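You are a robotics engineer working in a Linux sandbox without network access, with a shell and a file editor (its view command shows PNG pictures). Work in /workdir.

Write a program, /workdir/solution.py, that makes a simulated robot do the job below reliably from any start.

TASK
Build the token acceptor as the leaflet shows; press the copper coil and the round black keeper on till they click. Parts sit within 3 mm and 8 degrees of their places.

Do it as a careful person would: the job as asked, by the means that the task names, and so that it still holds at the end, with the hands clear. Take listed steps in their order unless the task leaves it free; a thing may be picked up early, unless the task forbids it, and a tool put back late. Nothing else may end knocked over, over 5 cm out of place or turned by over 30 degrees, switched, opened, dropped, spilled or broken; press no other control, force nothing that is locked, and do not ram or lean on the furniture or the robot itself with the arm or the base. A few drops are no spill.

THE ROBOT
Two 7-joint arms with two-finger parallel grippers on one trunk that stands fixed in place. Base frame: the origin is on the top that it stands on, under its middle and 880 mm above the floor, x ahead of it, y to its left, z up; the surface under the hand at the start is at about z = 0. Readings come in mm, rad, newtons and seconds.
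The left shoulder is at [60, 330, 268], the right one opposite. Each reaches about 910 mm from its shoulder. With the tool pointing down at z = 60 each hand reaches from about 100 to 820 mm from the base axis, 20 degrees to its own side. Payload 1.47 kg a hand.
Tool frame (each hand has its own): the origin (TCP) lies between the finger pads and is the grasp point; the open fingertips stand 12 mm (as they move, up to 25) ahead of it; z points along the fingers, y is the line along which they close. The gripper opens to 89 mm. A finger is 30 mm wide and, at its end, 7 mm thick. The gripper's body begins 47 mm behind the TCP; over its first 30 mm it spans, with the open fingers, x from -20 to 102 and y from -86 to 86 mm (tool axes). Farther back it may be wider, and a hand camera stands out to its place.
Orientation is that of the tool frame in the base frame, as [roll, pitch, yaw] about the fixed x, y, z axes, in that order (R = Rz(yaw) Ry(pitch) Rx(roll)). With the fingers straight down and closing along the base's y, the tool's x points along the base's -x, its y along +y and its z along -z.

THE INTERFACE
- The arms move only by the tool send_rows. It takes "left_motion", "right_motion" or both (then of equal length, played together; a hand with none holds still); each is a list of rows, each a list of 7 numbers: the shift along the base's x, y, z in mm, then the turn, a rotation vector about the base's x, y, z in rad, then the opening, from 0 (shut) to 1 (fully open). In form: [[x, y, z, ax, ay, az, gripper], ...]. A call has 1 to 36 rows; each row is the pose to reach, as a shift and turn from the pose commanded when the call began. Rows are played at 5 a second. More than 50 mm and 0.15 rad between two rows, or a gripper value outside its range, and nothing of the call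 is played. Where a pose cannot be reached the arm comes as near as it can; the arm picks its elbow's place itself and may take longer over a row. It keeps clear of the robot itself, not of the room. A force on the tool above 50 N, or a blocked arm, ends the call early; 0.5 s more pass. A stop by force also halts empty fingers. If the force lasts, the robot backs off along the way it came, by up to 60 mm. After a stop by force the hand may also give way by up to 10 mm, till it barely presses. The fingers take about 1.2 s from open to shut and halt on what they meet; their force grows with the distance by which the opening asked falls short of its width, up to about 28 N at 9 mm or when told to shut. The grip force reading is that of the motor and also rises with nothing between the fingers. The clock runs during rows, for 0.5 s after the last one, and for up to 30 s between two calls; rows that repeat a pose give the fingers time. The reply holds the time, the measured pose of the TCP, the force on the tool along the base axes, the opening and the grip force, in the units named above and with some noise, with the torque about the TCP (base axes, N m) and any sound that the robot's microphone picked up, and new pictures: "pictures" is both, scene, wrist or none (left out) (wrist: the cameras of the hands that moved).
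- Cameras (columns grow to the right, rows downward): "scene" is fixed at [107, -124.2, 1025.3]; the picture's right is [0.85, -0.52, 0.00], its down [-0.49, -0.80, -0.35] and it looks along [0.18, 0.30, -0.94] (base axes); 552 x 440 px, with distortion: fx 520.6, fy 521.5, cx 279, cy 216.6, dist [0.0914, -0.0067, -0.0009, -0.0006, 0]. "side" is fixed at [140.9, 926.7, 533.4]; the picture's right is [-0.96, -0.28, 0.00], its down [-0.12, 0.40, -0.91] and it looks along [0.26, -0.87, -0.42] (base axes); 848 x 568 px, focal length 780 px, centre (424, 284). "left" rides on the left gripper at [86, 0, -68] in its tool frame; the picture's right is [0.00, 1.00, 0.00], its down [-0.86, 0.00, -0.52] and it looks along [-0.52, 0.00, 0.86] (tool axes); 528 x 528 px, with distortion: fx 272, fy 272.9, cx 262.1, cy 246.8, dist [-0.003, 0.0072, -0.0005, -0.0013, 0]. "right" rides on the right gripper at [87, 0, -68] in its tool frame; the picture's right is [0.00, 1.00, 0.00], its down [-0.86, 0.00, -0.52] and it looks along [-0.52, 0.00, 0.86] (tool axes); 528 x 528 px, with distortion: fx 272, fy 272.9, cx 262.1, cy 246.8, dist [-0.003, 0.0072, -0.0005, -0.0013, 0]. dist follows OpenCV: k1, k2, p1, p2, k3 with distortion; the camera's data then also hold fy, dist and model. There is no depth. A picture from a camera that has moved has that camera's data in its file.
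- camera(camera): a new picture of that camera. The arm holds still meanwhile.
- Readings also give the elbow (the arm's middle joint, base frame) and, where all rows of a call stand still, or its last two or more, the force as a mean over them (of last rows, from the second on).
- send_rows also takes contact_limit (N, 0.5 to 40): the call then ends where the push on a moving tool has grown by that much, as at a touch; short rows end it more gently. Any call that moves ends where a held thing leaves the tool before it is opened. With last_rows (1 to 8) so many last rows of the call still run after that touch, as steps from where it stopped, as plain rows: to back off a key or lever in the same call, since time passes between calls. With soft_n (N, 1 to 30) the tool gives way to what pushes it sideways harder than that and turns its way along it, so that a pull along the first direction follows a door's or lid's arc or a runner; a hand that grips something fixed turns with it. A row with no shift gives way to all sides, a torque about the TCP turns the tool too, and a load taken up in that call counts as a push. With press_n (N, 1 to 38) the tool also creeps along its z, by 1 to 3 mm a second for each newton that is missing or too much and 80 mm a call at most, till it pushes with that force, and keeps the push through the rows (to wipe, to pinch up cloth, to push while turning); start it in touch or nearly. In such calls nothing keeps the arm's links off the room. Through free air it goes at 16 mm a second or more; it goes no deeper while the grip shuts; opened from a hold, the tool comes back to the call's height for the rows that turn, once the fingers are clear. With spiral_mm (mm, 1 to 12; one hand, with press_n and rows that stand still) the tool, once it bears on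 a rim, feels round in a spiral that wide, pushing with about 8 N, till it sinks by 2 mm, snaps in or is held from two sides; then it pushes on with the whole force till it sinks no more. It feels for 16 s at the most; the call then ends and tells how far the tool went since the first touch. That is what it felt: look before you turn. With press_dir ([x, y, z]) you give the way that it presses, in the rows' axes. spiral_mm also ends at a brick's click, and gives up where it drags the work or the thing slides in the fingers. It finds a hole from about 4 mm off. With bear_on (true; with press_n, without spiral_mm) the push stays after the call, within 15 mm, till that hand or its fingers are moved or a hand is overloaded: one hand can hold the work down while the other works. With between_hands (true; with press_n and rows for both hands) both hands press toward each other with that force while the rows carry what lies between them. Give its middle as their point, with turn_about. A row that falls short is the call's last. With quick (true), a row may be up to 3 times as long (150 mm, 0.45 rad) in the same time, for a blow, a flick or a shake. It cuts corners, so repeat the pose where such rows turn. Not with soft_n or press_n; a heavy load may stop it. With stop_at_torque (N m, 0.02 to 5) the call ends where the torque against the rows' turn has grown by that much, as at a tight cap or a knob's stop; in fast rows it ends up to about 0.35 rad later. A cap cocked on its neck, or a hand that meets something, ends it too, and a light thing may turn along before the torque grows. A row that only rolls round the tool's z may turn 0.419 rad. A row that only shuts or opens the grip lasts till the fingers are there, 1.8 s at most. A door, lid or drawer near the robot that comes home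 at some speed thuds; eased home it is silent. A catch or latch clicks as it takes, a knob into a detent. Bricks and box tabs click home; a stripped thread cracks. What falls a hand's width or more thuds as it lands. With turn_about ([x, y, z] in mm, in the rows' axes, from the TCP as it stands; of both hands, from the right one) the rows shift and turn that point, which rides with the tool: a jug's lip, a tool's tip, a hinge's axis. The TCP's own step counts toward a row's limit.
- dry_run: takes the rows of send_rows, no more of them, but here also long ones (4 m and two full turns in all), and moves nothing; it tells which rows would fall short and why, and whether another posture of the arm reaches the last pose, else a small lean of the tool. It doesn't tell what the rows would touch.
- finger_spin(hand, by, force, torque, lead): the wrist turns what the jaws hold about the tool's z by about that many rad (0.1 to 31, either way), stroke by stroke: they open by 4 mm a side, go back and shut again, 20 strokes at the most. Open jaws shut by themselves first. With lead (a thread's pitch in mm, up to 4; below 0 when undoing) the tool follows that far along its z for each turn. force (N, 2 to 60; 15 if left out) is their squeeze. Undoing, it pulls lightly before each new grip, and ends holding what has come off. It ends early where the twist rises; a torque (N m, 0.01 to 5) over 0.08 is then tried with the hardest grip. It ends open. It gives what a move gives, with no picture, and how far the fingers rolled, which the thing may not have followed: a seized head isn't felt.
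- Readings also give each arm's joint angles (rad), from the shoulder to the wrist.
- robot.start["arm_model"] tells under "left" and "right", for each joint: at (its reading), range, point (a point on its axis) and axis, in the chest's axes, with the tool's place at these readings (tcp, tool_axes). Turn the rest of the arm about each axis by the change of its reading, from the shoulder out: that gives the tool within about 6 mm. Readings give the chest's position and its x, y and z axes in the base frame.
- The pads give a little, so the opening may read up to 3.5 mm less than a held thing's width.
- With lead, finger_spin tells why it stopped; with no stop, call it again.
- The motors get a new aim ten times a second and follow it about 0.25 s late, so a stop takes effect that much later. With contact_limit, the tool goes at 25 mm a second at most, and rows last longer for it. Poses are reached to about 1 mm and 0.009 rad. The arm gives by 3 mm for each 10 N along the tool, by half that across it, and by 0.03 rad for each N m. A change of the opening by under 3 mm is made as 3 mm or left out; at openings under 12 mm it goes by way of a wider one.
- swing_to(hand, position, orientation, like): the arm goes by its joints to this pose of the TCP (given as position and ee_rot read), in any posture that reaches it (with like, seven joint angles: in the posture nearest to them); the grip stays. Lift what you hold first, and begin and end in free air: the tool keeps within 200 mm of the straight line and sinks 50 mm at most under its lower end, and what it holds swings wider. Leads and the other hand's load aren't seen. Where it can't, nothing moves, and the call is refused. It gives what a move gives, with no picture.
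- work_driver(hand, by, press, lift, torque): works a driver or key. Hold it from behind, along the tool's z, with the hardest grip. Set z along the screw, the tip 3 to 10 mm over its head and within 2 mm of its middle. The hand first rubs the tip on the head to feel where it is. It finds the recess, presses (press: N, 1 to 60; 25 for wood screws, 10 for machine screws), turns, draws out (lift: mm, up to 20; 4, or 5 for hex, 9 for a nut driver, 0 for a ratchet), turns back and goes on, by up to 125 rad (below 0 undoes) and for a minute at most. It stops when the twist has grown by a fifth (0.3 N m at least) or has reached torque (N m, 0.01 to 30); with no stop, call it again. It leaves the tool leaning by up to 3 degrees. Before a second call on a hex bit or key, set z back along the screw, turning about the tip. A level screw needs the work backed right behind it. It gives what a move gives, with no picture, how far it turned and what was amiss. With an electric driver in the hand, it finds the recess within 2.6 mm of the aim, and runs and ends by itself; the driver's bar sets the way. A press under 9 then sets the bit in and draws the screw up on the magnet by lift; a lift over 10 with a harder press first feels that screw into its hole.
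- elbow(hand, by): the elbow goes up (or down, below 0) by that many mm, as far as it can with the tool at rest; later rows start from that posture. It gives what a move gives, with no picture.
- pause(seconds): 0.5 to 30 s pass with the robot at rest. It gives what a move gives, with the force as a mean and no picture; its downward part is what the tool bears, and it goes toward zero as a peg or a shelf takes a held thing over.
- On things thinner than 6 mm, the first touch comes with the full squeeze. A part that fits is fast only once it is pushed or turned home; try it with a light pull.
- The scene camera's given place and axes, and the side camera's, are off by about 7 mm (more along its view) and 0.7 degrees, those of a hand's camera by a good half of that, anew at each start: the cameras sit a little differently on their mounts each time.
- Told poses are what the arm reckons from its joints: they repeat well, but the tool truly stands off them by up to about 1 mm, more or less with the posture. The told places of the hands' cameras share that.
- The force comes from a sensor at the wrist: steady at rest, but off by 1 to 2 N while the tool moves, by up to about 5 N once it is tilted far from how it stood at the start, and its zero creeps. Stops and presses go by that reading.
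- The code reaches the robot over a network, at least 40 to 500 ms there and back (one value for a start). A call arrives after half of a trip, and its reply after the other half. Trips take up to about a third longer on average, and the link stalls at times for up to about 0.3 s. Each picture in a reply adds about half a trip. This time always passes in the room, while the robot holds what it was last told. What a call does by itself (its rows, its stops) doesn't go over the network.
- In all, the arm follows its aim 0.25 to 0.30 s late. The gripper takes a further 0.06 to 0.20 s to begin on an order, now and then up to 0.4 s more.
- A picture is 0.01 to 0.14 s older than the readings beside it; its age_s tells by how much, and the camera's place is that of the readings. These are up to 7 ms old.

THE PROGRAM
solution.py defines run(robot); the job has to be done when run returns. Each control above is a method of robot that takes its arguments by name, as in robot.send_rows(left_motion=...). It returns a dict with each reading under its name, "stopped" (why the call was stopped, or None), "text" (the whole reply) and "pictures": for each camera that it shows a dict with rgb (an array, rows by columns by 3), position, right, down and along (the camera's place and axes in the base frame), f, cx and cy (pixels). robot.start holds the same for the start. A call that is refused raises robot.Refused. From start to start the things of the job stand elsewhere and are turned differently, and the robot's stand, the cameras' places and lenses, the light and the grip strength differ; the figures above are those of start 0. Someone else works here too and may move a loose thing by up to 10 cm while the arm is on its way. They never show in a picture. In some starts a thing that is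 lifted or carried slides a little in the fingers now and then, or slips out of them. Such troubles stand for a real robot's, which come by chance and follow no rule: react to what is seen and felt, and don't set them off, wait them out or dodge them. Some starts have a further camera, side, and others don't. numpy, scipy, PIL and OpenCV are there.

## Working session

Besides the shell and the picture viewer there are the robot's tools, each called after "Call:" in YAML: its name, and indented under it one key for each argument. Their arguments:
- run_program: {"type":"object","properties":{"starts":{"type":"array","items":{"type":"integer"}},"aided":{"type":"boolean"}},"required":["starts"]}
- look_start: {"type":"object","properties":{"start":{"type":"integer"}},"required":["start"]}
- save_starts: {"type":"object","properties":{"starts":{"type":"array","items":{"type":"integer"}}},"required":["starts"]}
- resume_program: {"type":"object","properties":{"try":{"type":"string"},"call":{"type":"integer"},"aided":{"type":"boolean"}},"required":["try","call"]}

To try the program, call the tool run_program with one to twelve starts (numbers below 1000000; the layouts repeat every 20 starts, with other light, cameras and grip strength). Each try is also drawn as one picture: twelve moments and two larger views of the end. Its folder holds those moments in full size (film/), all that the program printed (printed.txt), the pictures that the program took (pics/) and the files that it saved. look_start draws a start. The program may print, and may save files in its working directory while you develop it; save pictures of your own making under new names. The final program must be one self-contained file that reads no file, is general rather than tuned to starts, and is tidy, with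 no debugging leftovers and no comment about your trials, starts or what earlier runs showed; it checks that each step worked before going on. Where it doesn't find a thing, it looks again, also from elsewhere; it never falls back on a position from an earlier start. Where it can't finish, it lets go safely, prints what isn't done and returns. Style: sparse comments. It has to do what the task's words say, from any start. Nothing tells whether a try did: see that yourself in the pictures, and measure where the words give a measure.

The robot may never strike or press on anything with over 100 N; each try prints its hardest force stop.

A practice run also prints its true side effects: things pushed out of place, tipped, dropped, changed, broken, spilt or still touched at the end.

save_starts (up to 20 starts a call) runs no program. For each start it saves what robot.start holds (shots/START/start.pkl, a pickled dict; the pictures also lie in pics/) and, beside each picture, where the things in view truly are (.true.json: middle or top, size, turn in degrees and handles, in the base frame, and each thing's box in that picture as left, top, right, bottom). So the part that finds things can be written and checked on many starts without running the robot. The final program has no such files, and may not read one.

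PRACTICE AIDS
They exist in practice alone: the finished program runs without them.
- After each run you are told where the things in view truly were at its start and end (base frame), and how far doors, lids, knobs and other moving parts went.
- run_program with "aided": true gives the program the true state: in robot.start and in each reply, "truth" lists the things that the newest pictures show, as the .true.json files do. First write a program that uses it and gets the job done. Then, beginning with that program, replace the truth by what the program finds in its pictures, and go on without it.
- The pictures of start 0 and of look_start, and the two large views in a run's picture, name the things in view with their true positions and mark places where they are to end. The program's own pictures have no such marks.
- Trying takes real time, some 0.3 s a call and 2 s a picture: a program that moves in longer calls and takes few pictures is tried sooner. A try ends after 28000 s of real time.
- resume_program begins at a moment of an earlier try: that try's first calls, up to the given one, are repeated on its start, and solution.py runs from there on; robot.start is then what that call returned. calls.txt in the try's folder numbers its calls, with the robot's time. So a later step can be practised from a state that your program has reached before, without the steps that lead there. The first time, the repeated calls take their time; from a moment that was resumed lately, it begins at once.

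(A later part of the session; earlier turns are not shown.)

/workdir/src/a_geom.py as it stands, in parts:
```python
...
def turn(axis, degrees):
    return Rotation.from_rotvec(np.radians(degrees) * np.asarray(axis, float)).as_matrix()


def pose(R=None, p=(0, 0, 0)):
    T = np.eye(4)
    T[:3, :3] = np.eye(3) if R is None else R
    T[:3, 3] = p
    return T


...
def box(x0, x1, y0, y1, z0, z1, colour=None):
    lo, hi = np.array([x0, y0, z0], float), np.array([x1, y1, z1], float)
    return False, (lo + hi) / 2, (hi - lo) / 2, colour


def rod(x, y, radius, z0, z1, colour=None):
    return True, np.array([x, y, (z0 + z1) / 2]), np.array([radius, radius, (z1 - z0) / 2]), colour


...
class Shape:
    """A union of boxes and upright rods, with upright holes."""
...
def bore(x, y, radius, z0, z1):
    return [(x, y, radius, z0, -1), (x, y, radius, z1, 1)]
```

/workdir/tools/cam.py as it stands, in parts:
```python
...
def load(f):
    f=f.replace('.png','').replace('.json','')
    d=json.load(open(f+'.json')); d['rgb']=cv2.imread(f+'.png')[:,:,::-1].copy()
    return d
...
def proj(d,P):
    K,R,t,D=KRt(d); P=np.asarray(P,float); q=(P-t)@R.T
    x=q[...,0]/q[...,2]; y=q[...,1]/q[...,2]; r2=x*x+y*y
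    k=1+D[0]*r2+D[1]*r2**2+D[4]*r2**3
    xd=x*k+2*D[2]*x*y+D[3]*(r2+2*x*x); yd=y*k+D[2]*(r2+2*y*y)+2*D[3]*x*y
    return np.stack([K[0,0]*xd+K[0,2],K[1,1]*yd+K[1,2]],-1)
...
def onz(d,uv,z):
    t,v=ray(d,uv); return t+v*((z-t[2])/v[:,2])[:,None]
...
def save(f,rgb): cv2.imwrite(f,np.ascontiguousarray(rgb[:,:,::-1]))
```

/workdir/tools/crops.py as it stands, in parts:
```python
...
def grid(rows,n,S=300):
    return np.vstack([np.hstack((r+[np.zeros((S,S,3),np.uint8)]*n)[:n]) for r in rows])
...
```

Call:
run_program:
  starts: [11,12,13,14,15,16,17,18,19]
  aided: true

```text
start 11: the program ran to its end; ended at 145 s after 72 calls; force stops 0; side effects: none; picture: runs/011_start11/film.png
truly, at the start (base frame, mm): token rail middle [167.0, -257.0, 18.0], turned 54.0 degrees; slug magnet middle [219.0, -260.0, 20.0], turned 141.0 degrees; weighing rocker middle [407.0, 93.0, 19.0], turned 177.0 degrees; credit switch middle [456.0, -130.0, 18.0], turned 24.0 degrees; gate plate middle [408.0, -250.0, 22.0], turned -106.0 degrees; return lever middle [273.0, 90.0, 18.0], turned -132.0 degrees; lockout coil middle [361.0, 145.0, 8.0], turned 118.0 degrees; lever keeper middle [363.0, -117.0, 20.0], turned 6.0 degrees; token acceptor chassis middle [255.0, -78.0, 49.0], turned -90.0 degrees; token acceptor work board middle [320.0, -80.0, 6.0], turned -90.0 degrees; token acceptor leaflet middle [595.0, 100.0, 133.0], turned -89.0 degrees; counter zero key middle [492.0, -288.0, 33.0], slid to -0.0 (shut 0.0, open 3.0); token counter switch middle [485.0, -323.0, 29.0], turned to -0.0 degrees (shut 0.0, open 40.0); token counter weighing pan middle [570.0, -270.0, 85.0], slid to 0.0 (shut -2.0, open 24.0); print key middle [502.0, -570.0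, 98.0], slid to -0.0 (shut 0.0, open 3.0)
truly, at the end (base frame, mm): token rail middle [167.0, -257.0, 18.0], turned 54.0 degrees; slug magnet middle [219.0, -260.0, 20.0], turned 141.0 degrees; weighing rocker middle [407.0, 93.0, 19.0], turned 177.0 degrees; credit switch middle [456.0, -130.0, 18.0], turned 24.0 degrees; gate plate middle [408.0, -250.0, 22.0], turned -106.0 degrees; return lever middle [273.0, 90.0, 18.0], turned -132.0 degrees; lockout coil middle [361.0, 145.0, 8.0], turned 118.0 degrees; lever keeper middle [363.0, -117.0, 20.0], turned 6.0 degrees; weighing tray middle [230.0, 620.0, 6.0], turned -90.0 degrees; wash card middle [230.0, -630.0, 1.0], turned -175.0 degrees; wash card middle [360.0, -620.0, 1.0], turned -98.0 degrees; print key middle [502.0, -570.0, 98.0], slid to -0.0 (shut 0.0, open 3.0); sealer time dial middle [526.0, 430.0, 27.0], turned to 0.0 degrees (shut 0.0, open 180.0); token counter switch middle [485.0, -323.0, 29.0], turned to -0.0 degrees (shut 0.0, open 40.0); counter zero key middle [492.0, -288.0, 33.0], slid to -0.0 (shut 0.0, open 3.0); ticket printer lid middle [577.0, -570.0, 101.0], turned to -0.0 degrees (shut 0.0, open 100.0)
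truly, parts that move: counter zero key slides from 0 (shut) to 3 (open) mm: -0 at the start, -0 to -0 on the way, -0 at the end; token counter switch turns from 0 (shut) to 40 (open) degrees: -0 at the start, -0 to -0 on the way, -0 at the end; token counter weighing pan slides from -2 (shut) to 24 (open) mm: 0 at the start, 0 to 0 on the way, 0 at the end; print key slides from 0 (shut) to 3 (open) mm: -0 at the start, -0 to -0 on the way, -0 at the end; sealer time dial turns from 0 (shut) to 180 (open) degrees: 0 at the start, 0 to 0 on the way, 0 at the end; sealer arm turns from 0 (shut) to 20 (open) degrees: -0 at the start, -0 to -0 on the way, -0 at the end; ticket printer switch turns from 0 (shut) to 40 (open) degrees: 40 at the start, 40 to 40 on the way, 40 at the end; ticket printer lid turns from 0 (shut) to 100 (open) degrees: -0 at the start, -0 to -0 on the way, -0 at the end

start 12: the program ran to its end; ended at 129 s after 73 calls; force stops 0; side effects: none; picture: runs/011_start12/film.png
truly, at the start (base frame, mm): token rail middle [182.0, -217.0, 18.0], turned 175.0 degrees; slug magnet middle [152.0, -117.0, 8.0], turned -169.0 degrees; weighing rocker middle [389.0, 30.0, 19.0], turned -104.0 degrees; credit switch middle [309.0, -289.0, 6.0], turned 163.0 degrees; gate plate middle [393.0, -157.0, 22.0], turned 91.0 degrees; return lever middle [298.0, 173.0, 6.0], turned -172.0 degrees; lockout coil middle [396.0, 121.0, 8.0], turned 40.0 degrees; lever keeper middle [286.0, -230.0, 20.0], turned 116.0 degrees; order card middle [445.0, -60.0, 541.0], turned -180.0 degrees; bag of socks middle [550.0, 113.0, 549.0]; token acceptor chassis middle [255.0, -78.0, 49.0], turned -90.0 degrees; counter zero key middle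 [492.0, -288.0, 33.0], slid to -0.0 (shut 0.0, open 3.0); token counter switch middle [485.0, -323.0, 29.0], turned to -0.0 degrees (shut 0.0, open 40.0); token acceptor work board middle [320.0, -80.0, 6.0], turned -90.0 degrees; token counter weighing pan middle [570.0, -270.0, 85.0], slid to 0.0 (shut -2.0, open 24.0); token acceptor leaflet middle [594.0, 88.0, 133.0], turned -89.0 degrees
truly, at the end (base frame, mm): token rail middle [182.0, -217.0, 18.0], turned 175.0 degrees; slug magnet middle [152.0, -117.0, 8.0], turned -169.0 degrees; weighing rocker middle [389.0, 30.0, 19.0], turned -104.0 degrees; credit switch middle [309.0, -289.0, 6.0], turned 163.0 degrees; gate plate middle [393.0, -157.0, 22.0], turned 91.0 degrees; return lever middle [298.0, 173.0, 6.0], turned -172.0 degrees; lockout coil middle [396.0, 121.0, 8.0], turned 40.0 degrees; lever keeper middle [286.0, -230.0, 20.0], turned 116.0 degrees; weighing tray middle [230.0, 620.0, 6.0], turned -90.0 degrees; wash card middle [230.0, -630.0, 1.0], turned -175.0 degrees; wash card middle [360.0, -620.0, 1.0], turned -98.0 degrees; ticket printer switch middle [460.0, -612.0, 78.0], turned to 40.0 degrees (shut 0.0, open 40.0); print key middle [502.0, -570.0, 98.0], slid to -0.0 (shut 0.0, open 3.0); sealer time dial middle [526.0, 430.0, 27.0], turned to -0.0 degrees (shut 0.0, open 180.0); token counter switch middle [485.0, -323.0, 29.0], turned to -0.0 degrees (shut 0.0, open 40.0); ticket printer lid middle [577.0, -570.0, 101.0], turned to -0.0 degrees (shut 0.0, open 100.0)
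truly, parts that move: counter zero key slides from 0 (shut) to 3 (open) mm: -0 at the start, -0 to -0 on the way, -0 at the end; token counter switch turns from 0 (shut) to 40 (open) degrees: -0 at the start, -0 to -0 on the way, -0 at the end; token counter weighing pan slides from -2 (shut) to 24 (open) mm: 0 at the start, 0 to 0 on the way, 0 at the end; sealer time dial turns from 0 (shut) to 180 (open) degrees: -0 at the start, -0 to -0 on the way, -0 at the end; sealer arm turns from 0 (shut) to 20 (open) degrees: -0 at the start, -0 to -0 on the way, -0 at the end; ticket printer switch turns from 0 (shut) to 40 (open) degrees: 40 at the start, 40 to 40 on the way, 40 at the end; print key slides from 0 (shut) to 3 (open) mm: -0 at the start, -0 to -0 on the way, -0 at the end; ticket printer lid turns from 0 (shut) to 100 (open) degrees: -0 at the start, -0 to -0 on the way, -0 at the end

start 13: the program ran to its end; ended at 141 s after 72 calls; force stops 0; side effects: none; picture: runs/011_start13/film.png
truly, at the start (base frame, mm): token rail middle [225.0, 123.0, 14.0], turned -140.0 degrees; slug magnet middle [227.0, -292.0, 11.0], turned 151.0 degrees; weighing rocker middle [263.0, 36.0, 19.0], turned 153.0 degrees; credit switch middle [339.0, -292.0, 9.0], turned 166.0 degrees; gate plate middle [412.0, -170.0, 22.0], turned -94.0 degrees; return lever middle [424.0, -40.0, 18.0], turned -164.0 degrees; lockout coil middle [342.0, -66.0, 20.0], turned 81.0 degrees; lever keeper middle [295.0, -234.0, 20.0], turned -15.0 degrees; sponge middle [459.0, -194.0, 556.0]; order card middle [445.0, -60.0, 541.0], turned -180.0 degrees; bag of socks middle [550.0, 113.0, 549.0]; clothes peg middle [534.0, -35.0, 549.0], turned -88.0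 degrees; clothes peg jaw middle [551.0, -30.0, 549.0], turned to -0.0 degrees (shut 0.0, open 16.0); token acceptor chassis middle [255.0, -78.0, 49.0], turned -90.0 degrees; token acceptor work board middle [320.0, -80.0, 6.0], turned -90.0 degrees; token acceptor leaflet middle [594.0, 88.0, 133.0], turned -89.0 degrees
truly, at the end (base frame, mm): token rail middle [225.0, 123.0, 14.0], turned -140.0 degrees; slug magnet middle [227.0, -292.0, 11.0], turned 151.0 degrees; weighing rocker middle [263.0, 36.0, 19.0], turned 153.0 degrees; credit switch middle [339.0, -292.0, 9.0], turned 166.0 degrees; gate plate middle [412.0, -170.0, 22.0], turned -94.0 degrees; return lever middle [424.0, -40.0, 18.0], turned -164.0 degrees; lockout coil middle [342.0, -66.0, 20.0], turned 81.0 degrees; lever keeper middle [295.0, -234.0, 20.0], turned -15.0 degrees; weighing tray middle [230.0, 620.0, 6.0], turned -90.0 degrees; wash card middle [230.0, -630.0, 1.0], turned -175.0 degrees; wash card middle [360.0, -620.0, 1.0], turned -98.0 degrees; ticket printer switch middle [460.0, -612.0, 78.0], turned to 40.0 degrees (shut 0.0, open 40.0); print key middle [502.0, -570.0, 98.0], slid to -0.0 (shut 0.0, open 3.0); sealer time dial middle [526.0, 430.0, 27.0], turned to 0.0 degrees (shut 0.0, open 180.0); token counter switch middle [485.0, -323.0, 29.0], turned to -0.0 degrees (shut 0.0, open 40.0); ticket printer lid middle [577.0, -570.0, 101.0], turned to -0.0 degrees (shut 0.0, open 100.0)
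truly, parts that move: clothes peg jaw turns from 0 (shut) to 16 (open) degrees: -0 at the start, -0 to -0 on the way, -0 at the end; token counter weighing pan slides from -2 (shut) to 24 (open) mm: 0 at the start, 0 to 0 on the way, 0 at the end; sealer time dial turns from 0 (shut) to 180 (open) degrees: 0 at the start, 0 to 0 on the way, 0 at the end; sealer arm turns from 0 (shut) to 20 (open) degrees: -0 at the start, -0 to -0 on the way, -0 at the end; counter zero key slides from 0 (shut) to 3 (open) mm: -0 at the start, -0 to -0 on the way, -0 at the end; token counter switch turns from 0 (shut) to 40 (open) degrees: -0 at the start, -0 to -0 on the way, -0 at the end; ticket printer switch turns from 0 (shut) to 40 (open) degrees: 40 at the start, 40 to 40 on the way, 40 at the end; print key slides from 0 (shut) to 3 (open) mm: -0 at the start, -0 to -0 on the way, -0 at the end

start 14: the program ran to its end; ended at 120 s after 73 calls; force stops 0; side effects: none; picture: runs/011_start14/film.png
truly, at the start (base frame, mm): token rail middle [158.0, 122.0, 6.0], turned 54.0 degrees; slug magnet middle [176.0, -76.0, 20.0], turned -18.0 degrees; weighing rocker middle [263.0, 133.0, 7.0], turned -77.0 degrees; credit switch middle [297.0, -182.0, 18.0], turned 16.0 degrees; gate plate middle [406.0, -154.0, 22.0], turned -81.0 degrees; return lever middle [376.0, 138.0, 12.0], turned -150.0 degrees; lockout coil middle [307.0, 79.0, 20.0], turned -7.0 degrees; lever keeper middle [347.0, -302.0, 8.0], turned -98.0 degrees; order card middle [445.0, -60.0, 541.0], turned -180.0 degrees; token acceptor chassis middle [255.0, -78.0, 49.0], turned -90.0 degrees; token acceptor work board middle [320.0, -80.0, 6.0], turned -90.0 degrees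; token acceptor leaflet middle [590.0, 90.0, 133.0], turned -90.0 degrees; counter zero key middle [492.0, -288.0, 33.0], slid to -0.0 (shut 0.0, open 3.0); token counter weighing pan middle [570.0, -270.0, 85.0], slid to 0.0 (shut -2.0, open 24.0); token counter switch middle [485.0, -323.0, 29.0], turned to -0.0 degrees (shut 0.0, open 40.0); face towel middle [542.0, 358.0, 543.0], its own corners [[399.0, 506.0, 543.0], [392.0, 235.0, 543.0], [668.0, 220.0, 543.0], [675.0, 491.0, 543.0]], 100% lying open
truly, at the end (base frame, mm): token rail middle [158.0, 122.0, 6.0], turned 54.0 degrees; slug magnet middle [176.0, -76.0, 20.0], turned -18.0 degrees; weighing rocker middle [263.0, 133.0, 7.0], turned -77.0 degrees; credit switch middle [297.0, -182.0, 18.0], turned 16.0 degrees; gate plate middle [406.0, -154.0, 22.0], turned -81.0 degrees; return lever middle [376.0, 138.0, 12.0], turned -150.0 degrees; lockout coil middle [307.0, 79.0, 20.0], turned -7.0 degrees; lever keeper middle [347.0, -302.0, 8.0], turned -98.0 degrees; weighing tray middle [230.0, 620.0, 6.0], turned -90.0 degrees; wash card middle [230.0, -630.0, 1.0], turned -175.0 degrees; wash card middle [360.0, -620.0, 1.0], turned -98.0 degrees; print key middle [502.0, -570.0, 98.0], slid to -0.0 (shut 0.0, open 3.0); sealer time dial middle [526.0, 430.0, 27.0], turned to 0.0 degrees (shut 0.0, open 180.0); token counter switch middle [485.0, -323.0, 29.0], turned to -0.0 degrees (shut 0.0, open 40.0); ticket printer lid middle [577.0, -570.0, 101.0], turned to -0.0 degrees (shut 0.0, open 100.0); counter zero key middle [492.0, -288.0, 33.0], slid to -0.0 (shut 0.0, open 3.0)
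truly, parts that move: counter zero key slides from 0 (shut) to 3 (open) mm: -0 at the start, -0 to -0 on the way, -0 at the end; token counter weighing pan slides from -2 (shut) to 24 (open) mm: 0 at the start, 0 to 0 on the way, 0 at the end; token counter switch turns from 0 (shut) to 40 (open) degrees: -0 at the start, -0 to -0 on the way, -0 at the end; sealer time dial turns from 0 (shut) to 180 (open) degrees: 0 at the start, 0 to 0 on the way, 0 at the end; sealer arm turns from 0 (shut) to 20 (open) degrees: -0 at the start, -0 to -0 on the way, -0 at the end; ticket printer switch turns from 0 (shut) to 40 (open) degrees: 40 at the start, 40 to 40 on the way, 40 at the end; print key slides from 0 (shut) to 3 (open) mm: -0 at the start, -0 to -0 on the way, -0 at the end; ticket printer lid turns from 0 (shut) to 100 (open) degrees: -0 at the start, -0 to -0 on the way, -0 at the end

start 15: the program ran to its end; ended at 146 s after 73 calls; force stops 0; side effects: none; picture: runs/011_start15/film.png
truly, at the start (base frame, mm): token rail middle [146.0, 166.0, 6.0], turned 101.0 degrees; slug magnet middle [207.0, 266.0, 20.0], turned -99.0 degrees; weighing rocker middle [385.0, 339.0, 7.0], turned 144.0 degrees; credit switch middle [266.0, -24.0, 18.0], turned -55.0 degrees; gate plate middle [412.0, 30.0, 22.0], turned -94.0 degrees; return lever middle [426.0, 166.0, 18.0], turned -55.0 degrees; lockout coil middle [403.0, 290.0, 20.0], turned -173.0 degrees; lever keeper middle [334.0, -4.0, 20.0], turned -123.0 degrees; order card middle [445.0, 140.0, 541.0], turned -180.0 degrees; sponge middle [454.0, 47.0, 556.0]; token acceptor chassis middle [255.0, 122.0, 49.0], turned -90.0 degrees; token acceptor work board middle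 [320.0, 120.0, 6.0], turned -90.0 degrees; counter zero key middle [492.0, -88.0, 33.0], slid to -0.0 (shut 0.0, open 3.0); token counter weighing pan middle [570.0, -70.0, 85.0], slid to 0.0 (shut -2.0, open 24.0); token counter switch middle [485.0, -123.0, 29.0], turned to -0.0 degrees (shut 0.0, open 40.0); folded tea towel middle [535.0, -150.0, 548.0], turned -89.0 degrees
truly, at the end (base frame, mm): token rail middle [146.0, 166.0, 6.0], turned 101.0 degrees; slug magnet middle [207.0, 266.0, 20.0], turned -99.0 degrees; weighing rocker middle [385.0, 339.0, 7.0], turned 144.0 degrees; credit switch middle [266.0, -24.0, 18.0], turned -55.0 degrees; gate plate middle [412.0, 30.0, 22.0], turned -94.0 degrees; return lever middle [426.0, 166.0, 18.0], turned -55.0 degrees; lockout coil middle [403.0, 290.0, 20.0], turned -173.0 degrees; lever keeper middle [334.0, -4.0, 20.0], turned -123.0 degrees; wash card middle [230.0, -430.0, 1.0], turned -175.0 degrees; wash card middle [360.0, -420.0, 1.0], turned -98.0 degrees; ticket printer switch middle [460.0, -412.0, 78.0], turned to 40.0 degrees (shut 0.0, open 40.0); print key middle [502.0, -370.0, 98.0], slid to -0.0 (shut 0.0, open 3.0); laundry scale middle [440.0, -680.0, 47.0], turned -90.0 degrees; sealer time dial middle [526.0, 630.0, 27.0], turned to -0.0 degrees (shut 0.0, open 180.0); ticket printer lid middle [577.0, -370.0, 101.0], turned to -0.0 degrees (shut 0.0, open 100.0); cloth napkin middle [82.0, -702.0, 1.0], its own corners [[-87.0, -544.0, 1.0], [-75.0, -848.0, 3.0], [232.0, -849.0, 1.0], [221.0, -545.0, 1.0]], 100% lying open
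truly, parts that move: counter zero key slides from 0 (shut) to 3 (open) mm: -0 at the start, -0 to -0 on the way, -0 at the end; token counter weighing pan slides from -2 (shut) to 24 (open) mm: 0 at the start, 0 to 0 on the way, 0 at the end; token counter switch turns from 0 (shut) to 40 (open) degrees: -0 at the start, -0 to -0 on the way, -0 at the end; sealer time dial turns from 0 (shut) to 180 (open) degrees: -0 at the start, -0 to -0 on the way, -0 at the end; ticket printer switch turns from 0 (shut) to 40 (open) degrees: 40 at the start, 40 to 40 on the way, 40 at the end; print key slides from 0 (shut) to 3 (open) mm: -0 at the start, -0 to -0 on the way, -0 at the end; ticket printer lid turns from 0 (shut) to 100 (open) degrees: -0 at the start, -0 to -0 on the way, -0 at the end

start 16: the program ran to its end; ended at 127 s after 70 calls; force stops 0; side effects: none; picture: runs/011_start16/film.png
truly, at the start (base frame, mm): token rail middle [215.0, 35.0, 18.0], turned -169.0 degrees; slug magnet middle [249.0, -212.0, 20.0], turned 47.0 degrees; weighing rocker middle [377.0, 123.0, 10.0], turned -5.0 degrees; credit switch middle [273.0, -263.0, 18.0], turned -9.0 degrees; gate plate middle [412.0, -170.0, 22.0], turned -94.0 degrees; return lever middle [412.0, -53.0, 18.0], turned -71.0 degrees; lockout coil middle [330.0, 102.0, 20.0], turned -166.0 degrees; lever keeper middle [295.0, -198.0, 20.0], turned -15.0 degrees; token acceptor chassis middle [255.0, -78.0, 49.0], turned -90.0 degrees; order card middle [444.0, -70.0, 541.0], turned 178.0 degrees; token acceptor work board middle [320.0, -80.0, 6.0], turned -90.0 degrees; sponge middle [453.0, -176.0, 556.0]; token acceptor leaflet middle [588.0, 92.0, 133.0], turned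 -90.0 degrees; counter zero key middle [492.0, -288.0, 33.0], slid to -0.0 (shut 0.0, open 3.0); token counter weighing pan middle [570.0, -270.0, 85.0], slid to 0.0 (shut -2.0, open 24.0); ink pad middle [603.0, -175.0, 548.0], turned -88.0 degrees
truly, at the end (base frame, mm): token rail middle [215.0, 35.0, 18.0], turned -169.0 degrees; slug magnet middle [249.0, -212.0, 20.0], turned 47.0 degrees; weighing rocker middle [377.0, 123.0, 10.0], turned -5.0 degrees; credit switch middle [273.0, -263.0, 18.0], turned -9.0 degrees; gate plate middle [412.0, -170.0, 22.0], turned -94.0 degrees; return lever middle [412.0, -53.0, 18.0], turned -71.0 degrees; lockout coil middle [330.0, 102.0, 20.0], turned -166.0 degrees; lever keeper middle [295.0, -198.0, 20.0], turned -15.0 degrees; weighing tray middle [230.0, 620.0, 6.0], turned -90.0 degrees; wash card middle [230.0, -630.0, 1.0], turned -175.0 degrees; wash card middle [360.0, -620.0, 1.0], turned -98.0 degrees; ticket printer switch middle [460.0, -612.0, 78.0], turned to 40.0 degrees (shut 0.0, open 40.0); print key middle [502.0, -570.0, 98.0], slid to -0.0 (shut 0.0, open 3.0); sealer time dial middle [526.0, 430.0, 27.0], turned to -0.0 degrees (shut 0.0, open 180.0); token counter switch middle [485.0, -323.0, 29.0], turned to -0.0 degrees (shut 0.0, open 40.0); counter zero key middle [492.0, -288.0, 33.0], slid to -0.0 (shut 0.0, open 3.0)
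truly, parts that move: counter zero key slides from 0 (shut) to 3 (open) mm: -0 at the start, -0 to -0 on the way, -0 at the end; token counter weighing pan slides from -2 (shut) to 24 (open) mm: 0 at the start, 0 to 0 on the way, 0 at the end; sealer time dial turns from 0 (shut) to 180 (open) degrees: -0 at the start, -0 to -0 on the way, -0 at the end; sealer arm turns from 0 (shut) to 20 (open) degrees: -0 at the start, -0 to -0 on the way, -0 at the end; token counter switch turns from 0 (shut) to 40 (open) degrees: -0 at the start, -0 to -0 on the way, -0 at the end; ticket printer switch turns from 0 (shut) to 40 (open) degrees: 40 at the start, 40 to 40 on the way, 40 at the end; print key slides from 0 (shut) to 3 (open) mm: -0 at the start, -0 to -0 on the way, -0 at the end; ticket printer lid turns from 0 (shut) to 100 (open) degrees: -0 at the start, -0 to -0 on the way, -0 at the end

start 17: the program ran to its end; ended at 126 s after 72 calls; force stops 0; side effects: none; picture: runs/011_start17/film.png
truly, at the start (base frame, mm): token rail middle [208.0, -153.0, 18.0], turned 142.0 degrees; slug magnet middle [295.0, -270.0, 8.0], turned 94.0 degrees; weighing rocker middle [345.0, 212.0, 7.0], turned 43.0 degrees; credit switch middle [288.0, -229.0, 13.0], turned -49.0 degrees; gate plate middle [398.0, -173.0, 22.0], turned 81.0 degrees; return lever middle [426.0, 65.0, 18.0], turned 48.0 degrees; lockout coil middle [399.0, 147.0, 20.0], turned -17.0 degrees; lever keeper middle [471.0, -29.0, 20.0], turned 94.0 degrees; token acceptor chassis middle [255.0, -28.0, 49.0], turned -90.0 degrees; token acceptor work board middle [320.0, -30.0, 6.0], turned -90.0 degrees; token acceptor leaflet middle [597.0, 131.0, 133.0], turned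 -90.0 degrees; counter zero key middle [492.0, -238.0, 33.0], slid to -0.0 (shut 0.0, open 3.0); token counter weighing pan middle [570.0, -220.0, 85.0], slid to 0.0 (shut -2.0, open 24.0); token counter switch middle [485.0, -273.0, 29.0], turned to -0.0 degrees (shut 0.0, open 40.0)
truly, at the end (base frame, mm): token rail middle [208.0, -153.0, 18.0], turned 142.0 degrees; slug magnet middle [295.0, -270.0, 8.0], turned 94.0 degrees; weighing rocker middle [345.0, 212.0, 7.0], turned 43.0 degrees; credit switch middle [288.0, -229.0, 13.0], turned -49.0 degrees; gate plate middle [398.0, -173.0, 22.0], turned 81.0 degrees; return lever middle [426.0, 65.0, 18.0], turned 48.0 degrees; lockout coil middle [399.0, 147.0, 20.0], turned -17.0 degrees; lever keeper middle [471.0, -29.0, 20.0], turned 94.0 degrees; wash card middle [230.0, -580.0, 1.0], turned -175.0 degrees; wash card middle [360.0, -570.0, 1.0], turned -98.0 degrees; ticket printer switch middle [460.0, -562.0, 78.0], turned to 40.0 degrees (shut 0.0, open 40.0); print key middle [502.0, -520.0, 98.0], slid to -0.0 (shut 0.0, open 3.0); sealer time dial middle [526.0, 480.0, 27.0], turned to 0.0 degrees (shut 0.0, open 180.0); ticket printer lid middle [577.0, -520.0, 101.0], turned to -0.0 degrees (shut 0.0, open 100.0); token counter switch middle [485.0, -273.0, 29.0], turned to -0.0 degrees (shut 0.0, open 40.0); counter zero key middle [492.0, -238.0, 33.0], slid to -0.0 (shut 0.0, open 3.0)
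truly, parts that move: counter zero key slides from 0 (shut) to 3 (open) mm: -0 at the start, -0 to -0 on the way, -0 at the end; token counter weighing pan slides from -2 (shut) to 24 (open) mm: 0 at the start, 0 to 0 on the way, 0 at the end; token counter switch turns from 0 (shut) to 40 (open) degrees: -0 at the start, -0 to -0 on the way, -0 at the end; sealer time dial turns from 0 (shut) to 180 (open) degrees: 0 at the start, 0 to 0 on the way, 0 at the end; sealer arm turns from 0 (shut) to 20 (open) degrees: -0 at the start, -0 to -0 on the way, -0 at the end; ticket printer switch turns from 0 (shut) to 40 (open) degrees: 40 at the start, 40 to 40 on the way, 40 at the end; print key slides from 0 (shut) to 3 (open) mm: -0 at the start, -0 to -0 on the way, -0 at the end; ticket printer lid turns from 0 (shut) to 100 (open) degrees: -0 at the start, -0 to -0 on the way, -0 at the end

start 18: the program ran to its end; ended at 151 s after 70 calls; force stops 0; side effects: none; picture: runs/011_start18/film.png
truly, at the start (base frame, mm): token rail middle [152.0, -5.0, 14.0], turned 55.0 degrees; slug magnet middle [175.0, -215.0, 20.0], turned -146.0 degrees; weighing rocker middle [323.0, 136.0, 10.0], turned -28.0 degrees; credit switch middle [271.0, -196.0, 18.0], turned -129.0 degrees; gate plate middle [412.0, -170.0, 22.0], turned -94.0 degrees; return lever middle [381.0, -40.0, 18.0], turned -149.0 degrees; lockout coil middle [274.0, 134.0, 8.0], turned 52.0 degrees; lever keeper middle [339.0, -151.0, 20.0], turned -6.0 degrees; order card middle [445.0, -60.0, 541.0], turned -180.0 degrees; bag of socks middle [550.0, 113.0, 549.0]; token acceptor chassis middle [255.0, -78.0, 49.0], turned -90.0 degrees; ink pad middle [605.0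, -185.0, 548.0], turned -90.0 degrees; clothes peg jaw middle [574.0, -30.0, 549.0], turned to -0.0 degrees (shut 0.0, open 16.0); clothes peg middle [581.0, -34.0, 549.0], turned -91.0 degrees; clothes peg jaw middle [595.0, -31.0, 549.0], turned to -0.0 degrees (shut 0.0, open 16.0); token acceptor work board middle [320.0, -80.0, 6.0], turned -90.0 degrees
truly, at the end (base frame, mm): token rail middle [152.0, -5.0, 14.0], turned 55.0 degrees; slug magnet middle [175.0, -215.0, 20.0], turned -146.0 degrees; weighing rocker middle [323.0, 136.0, 10.0], turned -28.0 degrees; credit switch middle [271.0, -196.0, 18.0], turned -129.0 degrees; gate plate middle [412.0, -170.0, 22.0], turned -94.0 degrees; return lever middle [381.0, -40.0, 18.0], turned -149.0 degrees; lockout coil middle [274.0, 134.0, 8.0], turned 52.0 degrees; lever keeper middle [339.0, -151.0, 20.0], turned -6.0 degrees; weighing tray middle [230.0, 620.0, 6.0], turned -90.0 degrees; wash card middle [230.0, -630.0, 1.0], turned -175.0 degrees; wash card middle [360.0, -620.0, 1.0], turned -98.0 degrees; ticket printer switch middle [460.0, -612.0, 78.0], turned to 40.0 degrees (shut 0.0, open 40.0); print key middle [502.0, -570.0, 98.0], slid to -0.0 (shut 0.0, open 3.0); sealer time dial middle [526.0, 430.0, 27.0], turned to -0.0 degrees (shut 0.0, open 180.0); token counter switch middle [485.0, -323.0, 29.0], turned to -0.0 degrees (shut 0.0, open 40.0); counter zero key middle [492.0, -288.0, 33.0], slid to -0.0 (shut 0.0, open 3.0)
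truly, parts that move: clothes peg jaw turns from 0 (shut) to 16 (open) degrees: -0 at the start, -0 to -0 on the way, -0 at the end; clothes peg jaw turns from 0 (shut) to 16 (open) degrees: -0 at the start, -0 to -0 on the way, -0 at the end; sealer time dial turns from 0 (shut) to 180 (open) degrees: -0 at the start, -0 to -0 on the way, -0 at the end; sealer arm turns from 0 (shut) to 20 (open) degrees: -0 at the start, -0 to -0 on the way, -0 at the end; clothes peg jaw turns from 0 (shut) to 16 (open) degrees: -0 at the start, -0 to -0 on the way, -0 at the end; counter zero key slides from 0 (shut) to 3 (open) mm: -0 at the start, -0 to -0 on the way, -0 at the end; token counter switch turns from 0 (shut) to 40 (open) degrees: -0 at the start, -0 to -0 on the way, -0 at the end; token counter weighing pan slides from -2 (shut) to 24 (open) mm: 0 at the start, 0 to 0 on the way, 0 at the end

start 19: the program ran to its end; ended at 138 s after 72 calls; force stops 0; side effects: none; picture: runs/011_start19/film.png
truly, at the start (base frame, mm): token rail middle [149.0, -94.0, 14.0], turned 155.0 degrees; slug magnet middle [172.0, 11.0, 20.0], turned -83.0 degrees; weighing rocker middle [280.0, 64.0, 19.0], turned -140.0 degrees; credit switch middle [269.0, -243.0, 18.0], turned 136.0 degrees; gate plate middle [398.0, -155.0, 22.0], turned -94.0 degrees; return lever middle [424.0, 86.0, 18.0], turned 82.0 degrees; lockout coil middle [281.0, 125.0, 8.0], turned -26.0 degrees; lever keeper middle [408.0, -287.0, 8.0], turned 41.0 degrees; sponge middle [457.0, -164.0, 556.0]; order card middle [445.0, -60.0, 541.0], turned -180.0 degrees; token acceptor chassis middle [255.0, -78.0, 49.0], turned -90.0 degrees; token acceptor work board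 middle [320.0, -80.0, 6.0], turned -90.0 degrees; token acceptor leaflet middle [590.0, 90.0, 133.0], turned -90.0 degrees; token counter weighing pan middle [570.0, -270.0, 85.0], slid to 0.0 (shut -2.0, open 24.0); counter zero key middle [492.0, -288.0, 33.0], slid to -0.0 (shut 0.0, open 3.0); token counter switch middle [485.0, -323.0, 29.0], turned to -0.0 degrees (shut 0.0, open 40.0)
truly, at the end (base frame, mm): token rail middle [149.0, -94.0, 14.0], turned 155.0 degrees; slug magnet middle [172.0, 11.0, 20.0], turned -83.0 degrees; weighing rocker middle [280.0, 64.0, 19.0], turned -140.0 degrees; credit switch middle [269.0, -243.0, 18.0], turned 136.0 degrees; gate plate middle [398.0, -155.0, 22.0], turned -94.0 degrees; return lever middle [424.0, 86.0, 18.0], turned 82.0 degrees; lockout coil middle [281.0, 125.0, 8.0], turned -26.0 degrees; lever keeper middle [408.0, -287.0, 8.0], turned 41.0 degrees; weighing tray middle [230.0, 620.0, 6.0], turned -90.0 degrees; wash card middle [230.0, -630.0, 1.0], turned -175.0 degrees; wash card middle [360.0, -620.0, 1.0], turned -98.0 degrees; ticket printer switch middle [460.0, -612.0, 78.0], turned to 40.0 degrees (shut 0.0, open 40.0); print key middle [502.0, -570.0, 98.0], slid to -0.0 (shut 0.0, open 3.0); sealer time dial middle [526.0, 430.0, 27.0], turned to 0.0 degrees (shut 0.0, open 180.0); token counter switch middle [485.0, -323.0, 29.0], turned to -0.0 degrees (shut 0.0, open 40.0); ticket printer lid middle [577.0, -570.0, 101.0], turned to -0.0 degrees (shut 0.0, open 100.0)
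truly, parts that move: token counter weighing pan slides from -2 (shut) to 24 (open) mm: 0 at the start, 0 to 0 on the way, 0 at the end; counter zero key slides from 0 (shut) to 3 (open) mm: -0 at the start, -0 to -0 on the way, -0 at the end; token counter switch turns from 0 (shut) to 40 (open) degrees: -0 at the start, -0 to -0 on the way, -0 at the end; sealer time dial turns from 0 (shut) to 180 (open) degrees: 0 at the start, 0 to 0 on the way, 0 at the end; sealer arm turns from 0 (shut) to 20 (open) degrees: -0 at the start, -0 to -0 on the way, -0 at the end; ticket printer switch turns from 0 (shut) to 40 (open) degrees: 40 at the start, 40 to 40 on the way, 40 at the end; print key slides from 0 (shut) to 3 (open) mm: -0 at the start, -0 to -0 on the way, -0 at the end; ticket printer lid turns from 0 (shut) to 100 (open) degrees: -0 at the start, -0 to -0 on the way, -0 at the end
```

```bash
cd /workdir; mkdir -p data; for d in runs/008_start5 runs/009_* runs/011_*; do s=${d##*start}; mv $d/data.pkl data/$s.pkl; done; ls data | wc -l
cat > tools/t8.py <<'E'
import sys,pickle; sys.path.insert(0,'tools')
from cam import *
names=['slug magnet','lever keeper','lockout coil','credit switch','weighing rocker','token rail']
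rows={n:[] for n in names}
for s in range(20):
    D=pickle.load(open(f'data/{s}.pkl','rb'))
    for e in D['log']:
        if e['tag'] in rows:
            u=proj(e['pic'],e['truth'][e['tag']]['centre']).astype(int); r=48 if e['tag']=='token rail' else 36 if e['tag'] in names[3:] else 24
            rows[e['tag']].append(cv2.resize(e['pic']['rgb'][u[1]-r:u[1]+r,u[0]-r:u[0]+r],(96,96),interpolation=cv2.INTER_CUBIC))
save('out/a.png',np.vstack([np.hstack(rows[n][k::2]) for n in names for k in (0,1)]))
E
python3 tools/t8.py
```

```text
20
```

View /workdir/out/a.png

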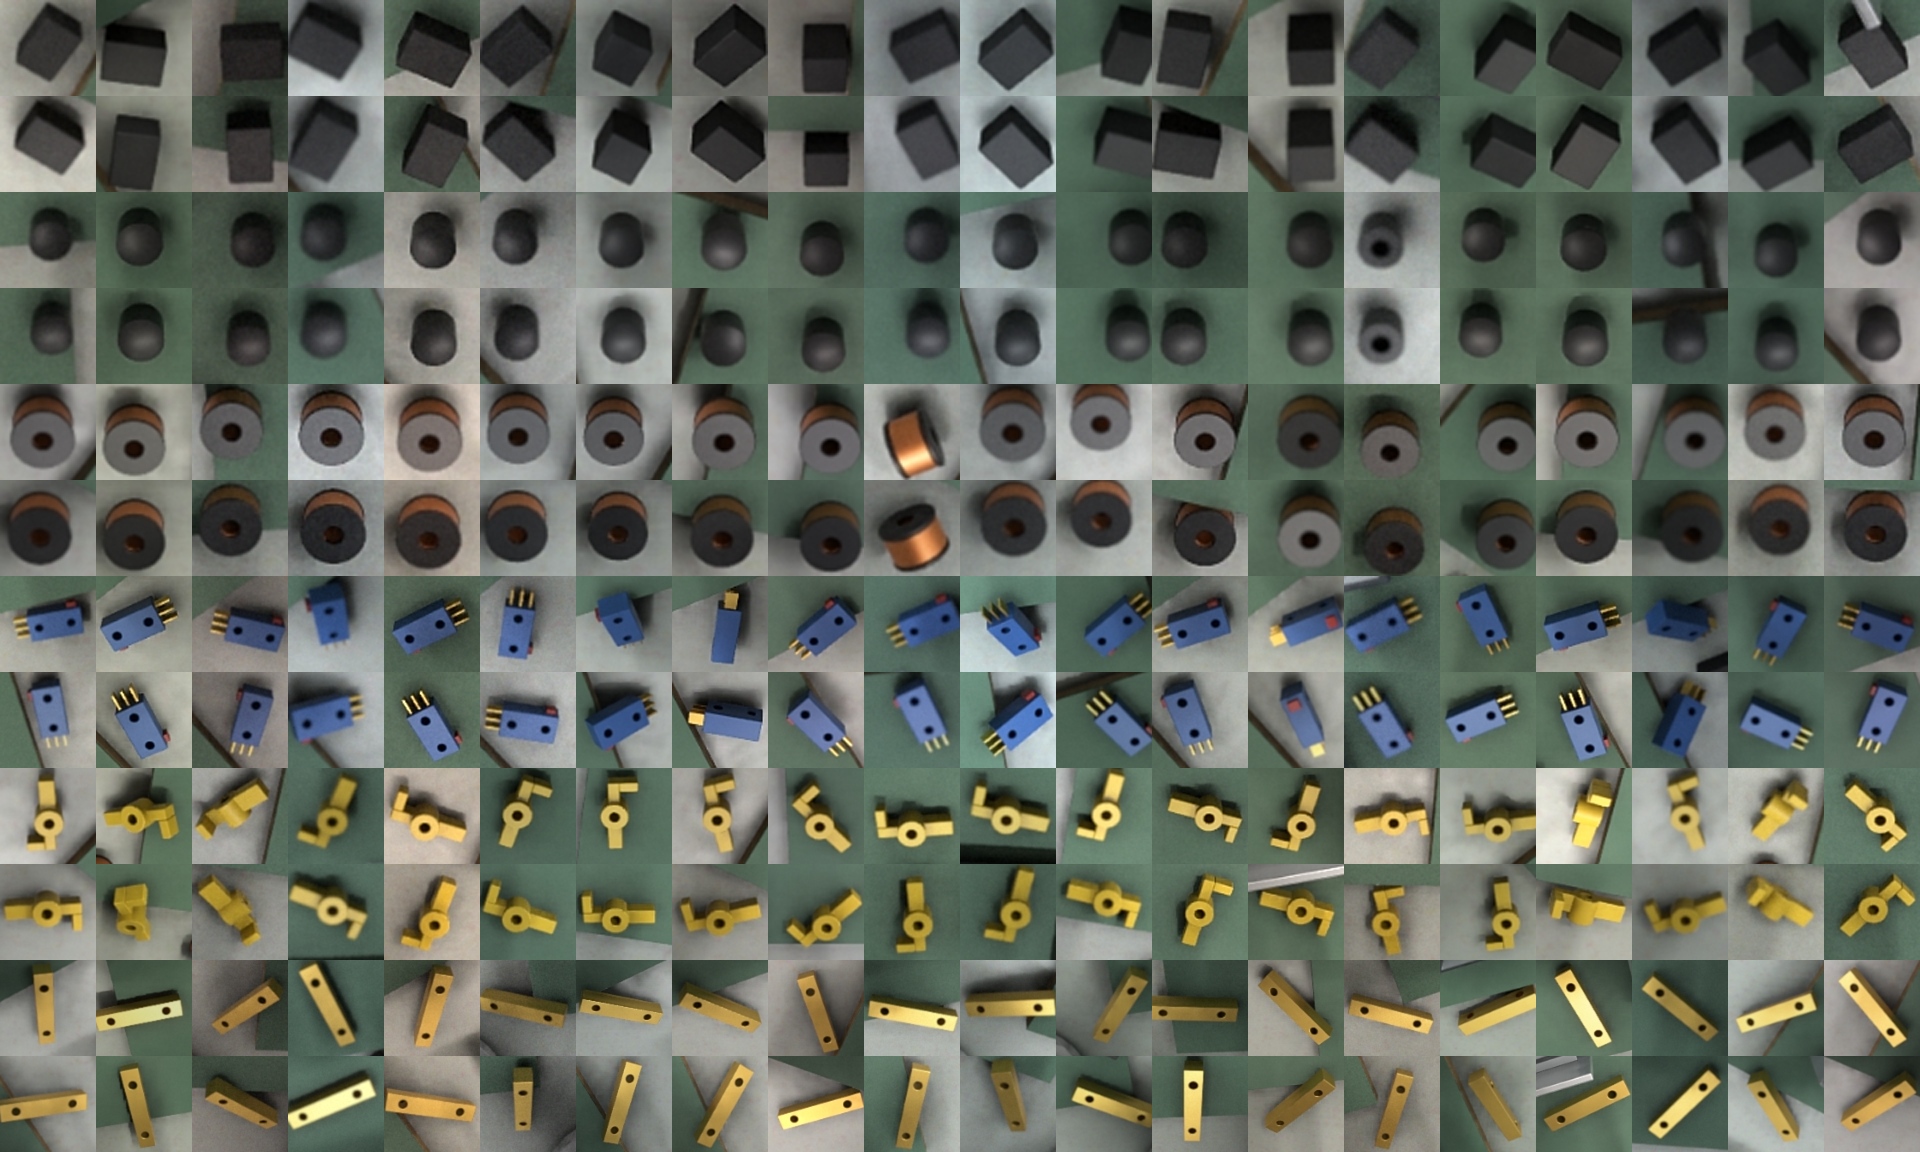

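```bash
cd /workdir; cat > src/b_models.py <<'E'
from a_geom import *


# ---------------------------------------------------------------- what things look like

class Part:
    """A loose part in its own frame; place is in the chassis' frame and grips are (closing axis, width)."""

    def __init__(self, name, colour, solids, holes, place, grips, alike=(), entry=10.0, is_round=False, clicks=False):
        self.name, self.colour, self.place, self.grips = name, colour, place, grips
        self.shape = Shape(solids, holes)
        self.alike = [pose(R) for R in (np.eye(3), *alike)]
        self.entry, self.is_round, self.clicks = entry, is_round, clicks
        volumes = self.shape.half.prod(1)
        self.middle = volumes @ self.shape.centre / volumes.sum()


def seat(x, y, z, yaw=0.0):
    return pose(turn(Z, yaw), (x, y, z))


HALF_TURNS = [turn(axis, 180) for axis in (X, Y, Z)]
RADIAL = [turn(Z, degrees) @ Y for degrees in range(0, 180, 15)]

MAGNET = Part("slug magnet", "black", [box(-11, 11, -8, 8, -8, 8, "black")], [], seat(28, 4, 50),
              [(Y, 16), (Z, 16), (X, 22)], entry=5.5,
              alike=HALF_TURNS + [turn(X, 90) @ R for R in (np.eye(3), *HALF_TURNS)])
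ROCKER = Part("weighing rocker", "yellow",
              [rod(0, 0, 7.5, -7, 7, "yellow"), box(-22, -6, -4, 4, -7, 3, "yellow"),
               box(6, 18, -3, 3, -7, 3, "yellow"), box(13, 18, -13, -3, -7, 3, "yellow")],
              bore(0, 0, 2.9, -7, 7), seat(12, 40, 49, -90),
              [(turn(Z, degrees) @ Y, 15) for degrees in (0, -8, 8)] + [(Z, 14)], entry=12)
RAIL = Part("token rail", "yellow", [box(-31, 31, -6, 6, -6, 6, "yellow")],
            bore(-20, 0, 3, -6, 6) + bore(20, 0, 3, -6, 6), seat(-26, 22, 48, 78),
            [(Y, 12), (Z, 12), (X, 62)], alike=HALF_TURNS)
COIL = Part("lockout coil", "copper",
            [rod(0, 0, 10.5, -6.4, 6.4, "copper"), rod(0, 0, 11, 6.4, 7.5, "black"), rod(0, 0, 11, -7.5, -6.4, "black")],
            bore(0, 0, 3.3, -7.5, 7.5), seat(27, -28, 49.5), [(axis, 22) for axis in RADIAL] + [(Z, 15)],
            alike=HALF_TURNS[:1], entry=11, is_round=True, clicks=True)
SWITCH = Part("credit switch", "blue",
              [box(-15, 15, -8, 8, -6, 6, "blue"), box(-13, -8, -10.7, -8, -2.7, 2.7, "red")]
              + [box(15, 23, y - 0.6, y + 0.6, -3, 3, "yellow") for y in (-5, 0, 5)],
              bore(-9, 0, 2.4, -6, 6) + bore(9, 0, 2.4, -6, 6), seat(-9, -30, 48, -90), [(Y, 16), (Z, 12)], entry=10.5)
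PLATE = Part("gate plate", "teal", [box(-30, 6, -6, 6, 4, 19, "teal"), box(-67, 67, -46, 46, 0, 4)],
             [(x, y, 3.6, 4, 1) for x, y in ((-56, 36), (56, 36), (56, -36))], seat(0, 0, 60, -90), [(Y, 12)], entry=25)
LEVER = Part("return lever", "red", [box(-45, 43, -7, 7, -5.5, 5.5, "red"), box(-26, -12, -30, -7, -5.5, 5.5, "red")],
             bore(-36, 0, 3.6, -5.5, 5.5) + bore(36, 0, 3.6, -5.5, 5.5), seat(0, -56, 69.5), [(Y, 14), (Z, 11)], entry=21)
KEEPER = Part("lever keeper", "black", [rod(0, 0, 8, -8, 8, "black")], [(0, 0, 3.3, -8, -1)], seat(36, -56, 83),
              [(axis, 16) for axis in RADIAL] + [(Z, 16)], entry=10, is_round=True, clicks=True)
PARTS = [MAGNET, ROCKER, RAIL, COIL, SWITCH, PLATE, LEVER, KEEPER]

PINS = [(-30.16, 2.44, 2.5, 52), (-21.84, 41.56, 2.5, 52), (-9, -39, 2, 52.5), (-9, -21, 2, 52.5),
        (12, 40, 2.5, 54), (27, -28, 3, 53), (5.5, 56, 1.3, 47), (18.5, 56, 1.3, 47)]
CHASSIS = Shape(
    [box(-48, 48, -70, 70, 37, 42), box(-52, 52, -75, 75, 12, 36.5), box(-48, 48, 70, 74.5, 37, 50),
     box(-55, 55, 75.3, 78.6, 18, 74), box(13.5, 16, -7.5, 15.5, 42, 47.5), box(40, 42.5, -7.5, 15.5, 42, 47.5),
     box(16, 40, -7.5, -5, 42, 47.5), box(16, 40, 13, 15.5, 42, 47.5)]
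    + [rod(x, y, radius - 0.1, 42, top - 0.8) for x, y, radius, top in PINS]
    + [rod(x, y, 5, 42, 60) for x, y in ((36, -56), (36, 56), (-36, -56), (-41, 60))]
    + [rod(36, -56, 3, 60, 85), rod(36, 56, 3, 60, 68.5), rod(-36, -56, 3, 60, 68.5)], spacing=2)
BOARD_TOP = 12.0
BOARD = Shape([box(-90, 220, -190, 190, 0, BOARD_TOP)], spacing=4)


def fingertip(gap):
    """How far the fingertips stand ahead of the TCP."""
    return np.sqrt(55 ** 2 - (gap / 2 - 8.9) ** 2) - 30


def gripper(gap):
    tip, inner = fingertip(gap), gap / 2
    solids = []
    for side in (-1, 1):
        for half, near, far, back, front in ((15.3, 0, 7, 41, 0), (9, 7, 13.5, 45, 6), (15, 3, 26, 60, 40), (15, 0, 48, 88, 58)):
            solids.append(box(-half, half, *sorted([side * (inner + near), side * (inner + far)]), tip - back, tip - front))
    return Shape(solids + [box(-31, 31, -53, 53, -150, -46), box(68, 104, -23, 23, -95, -47),
                           box(-58, -30, -25, 25, -140, -82), rod(0, 0, 50, -290, -150)], spacing=9)
E
cat > tools/t9.py <<'E'
import sys,pickle; sys.path.insert(0,'tools')
from cam import *
import matplotlib; matplotlib.use('Agg'); import matplotlib.pyplot as plt
B=[];T=[];P={}
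def ch(c): c=np.log(np.asarray(c,float)+8); return np.stack([c[...,0]-c[...,1],c[...,2]-c[...,1],c.mean(-1)],-1)
rng=np.random.default_rng(0)
for s in range(20):
    D=pickle.load(open(f'data/{s}.pkl','rb'))
    for e in D['log']:
        d=e['pic']; uv=np.mgrid[4:528:8,4:280:8].reshape(2,-1).T; p=onz(d,uv,12)-[320,D['by'],0]; c=d['rgb'][uv[:,1],uv[:,0]]
        b=(abs(p[:,0])<145)&(abs(p[:,1])<180)&~((abs(p[:,0]+65)<75)&(abs(p[:,1])<100)); t=((p[:,0]<-165)|(abs(p[:,1])>200))&(p[:,0]<140)&(p[:,0]>-240)&(abs(p[:,1])<330)
        if b.sum()<100: print('few',s,e['tag'],b.sum()); continue
        ref=np.median(ch(c[b]),0); B.append(ref)
        if t.sum()>100: T.append(np.median(ch(c[t]),0)-ref)
        if e['tag'] in e['truth']:
            t=e['truth'][e['tag']]; cc=np.array(t['centre'],float)
            if e['tag']=='gate plate': a=np.radians(t['yaw']); cc+=[-12*np.cos(a),-12*np.sin(a),3]
            u=proj(d,cc).astype(int); r=7 if e['tag'] not in ('lockout coil','return lever') else 16
            px=ch(d['rgb'][u[1]-r:u[1]+r,u[0]-r:u[0]+r].reshape(-1,3))-ref
            P.setdefault(e['tag'],[]).append(px[rng.integers(len(px),size=60)])
B=np.array(B);T=np.array(T)
print('board',B.mean(0),B.std(0),B.min(0),B.max(0)); print('table-board',T.mean(0),T.std(0),T.min(0),T.max(0))
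f,a=plt.subplots(1,2,figsize=(20,10))
for n,v in P.items():
    v=np.vstack(v); a[0].scatter(v[:,0],v[:,1],s=3,label=n); a[1].scatter(v[:,0],v[:,2],s=3)
a[0].scatter(T[:,0],T[:,1],c='k',s=4); a[1].scatter(T[:,0],T[:,2],c='k',s=4); a[0].legend(); a[0].grid(); a[1].grid(); plt.tight_layout(); plt.savefig('out/a.png',dpi=90)
E
python3 tools/t9.py
```

```text
Traceback (most recent call last):
  File "/workdir/tools/t9.py", line 3, in <module>
    import matplotlib; matplotlib.use('Agg'); import matplotlib.pyplot as plt
    ^^^^^^^^^^^^^^^^^
ModuleNotFoundError: No module named 'matplotlib'
```

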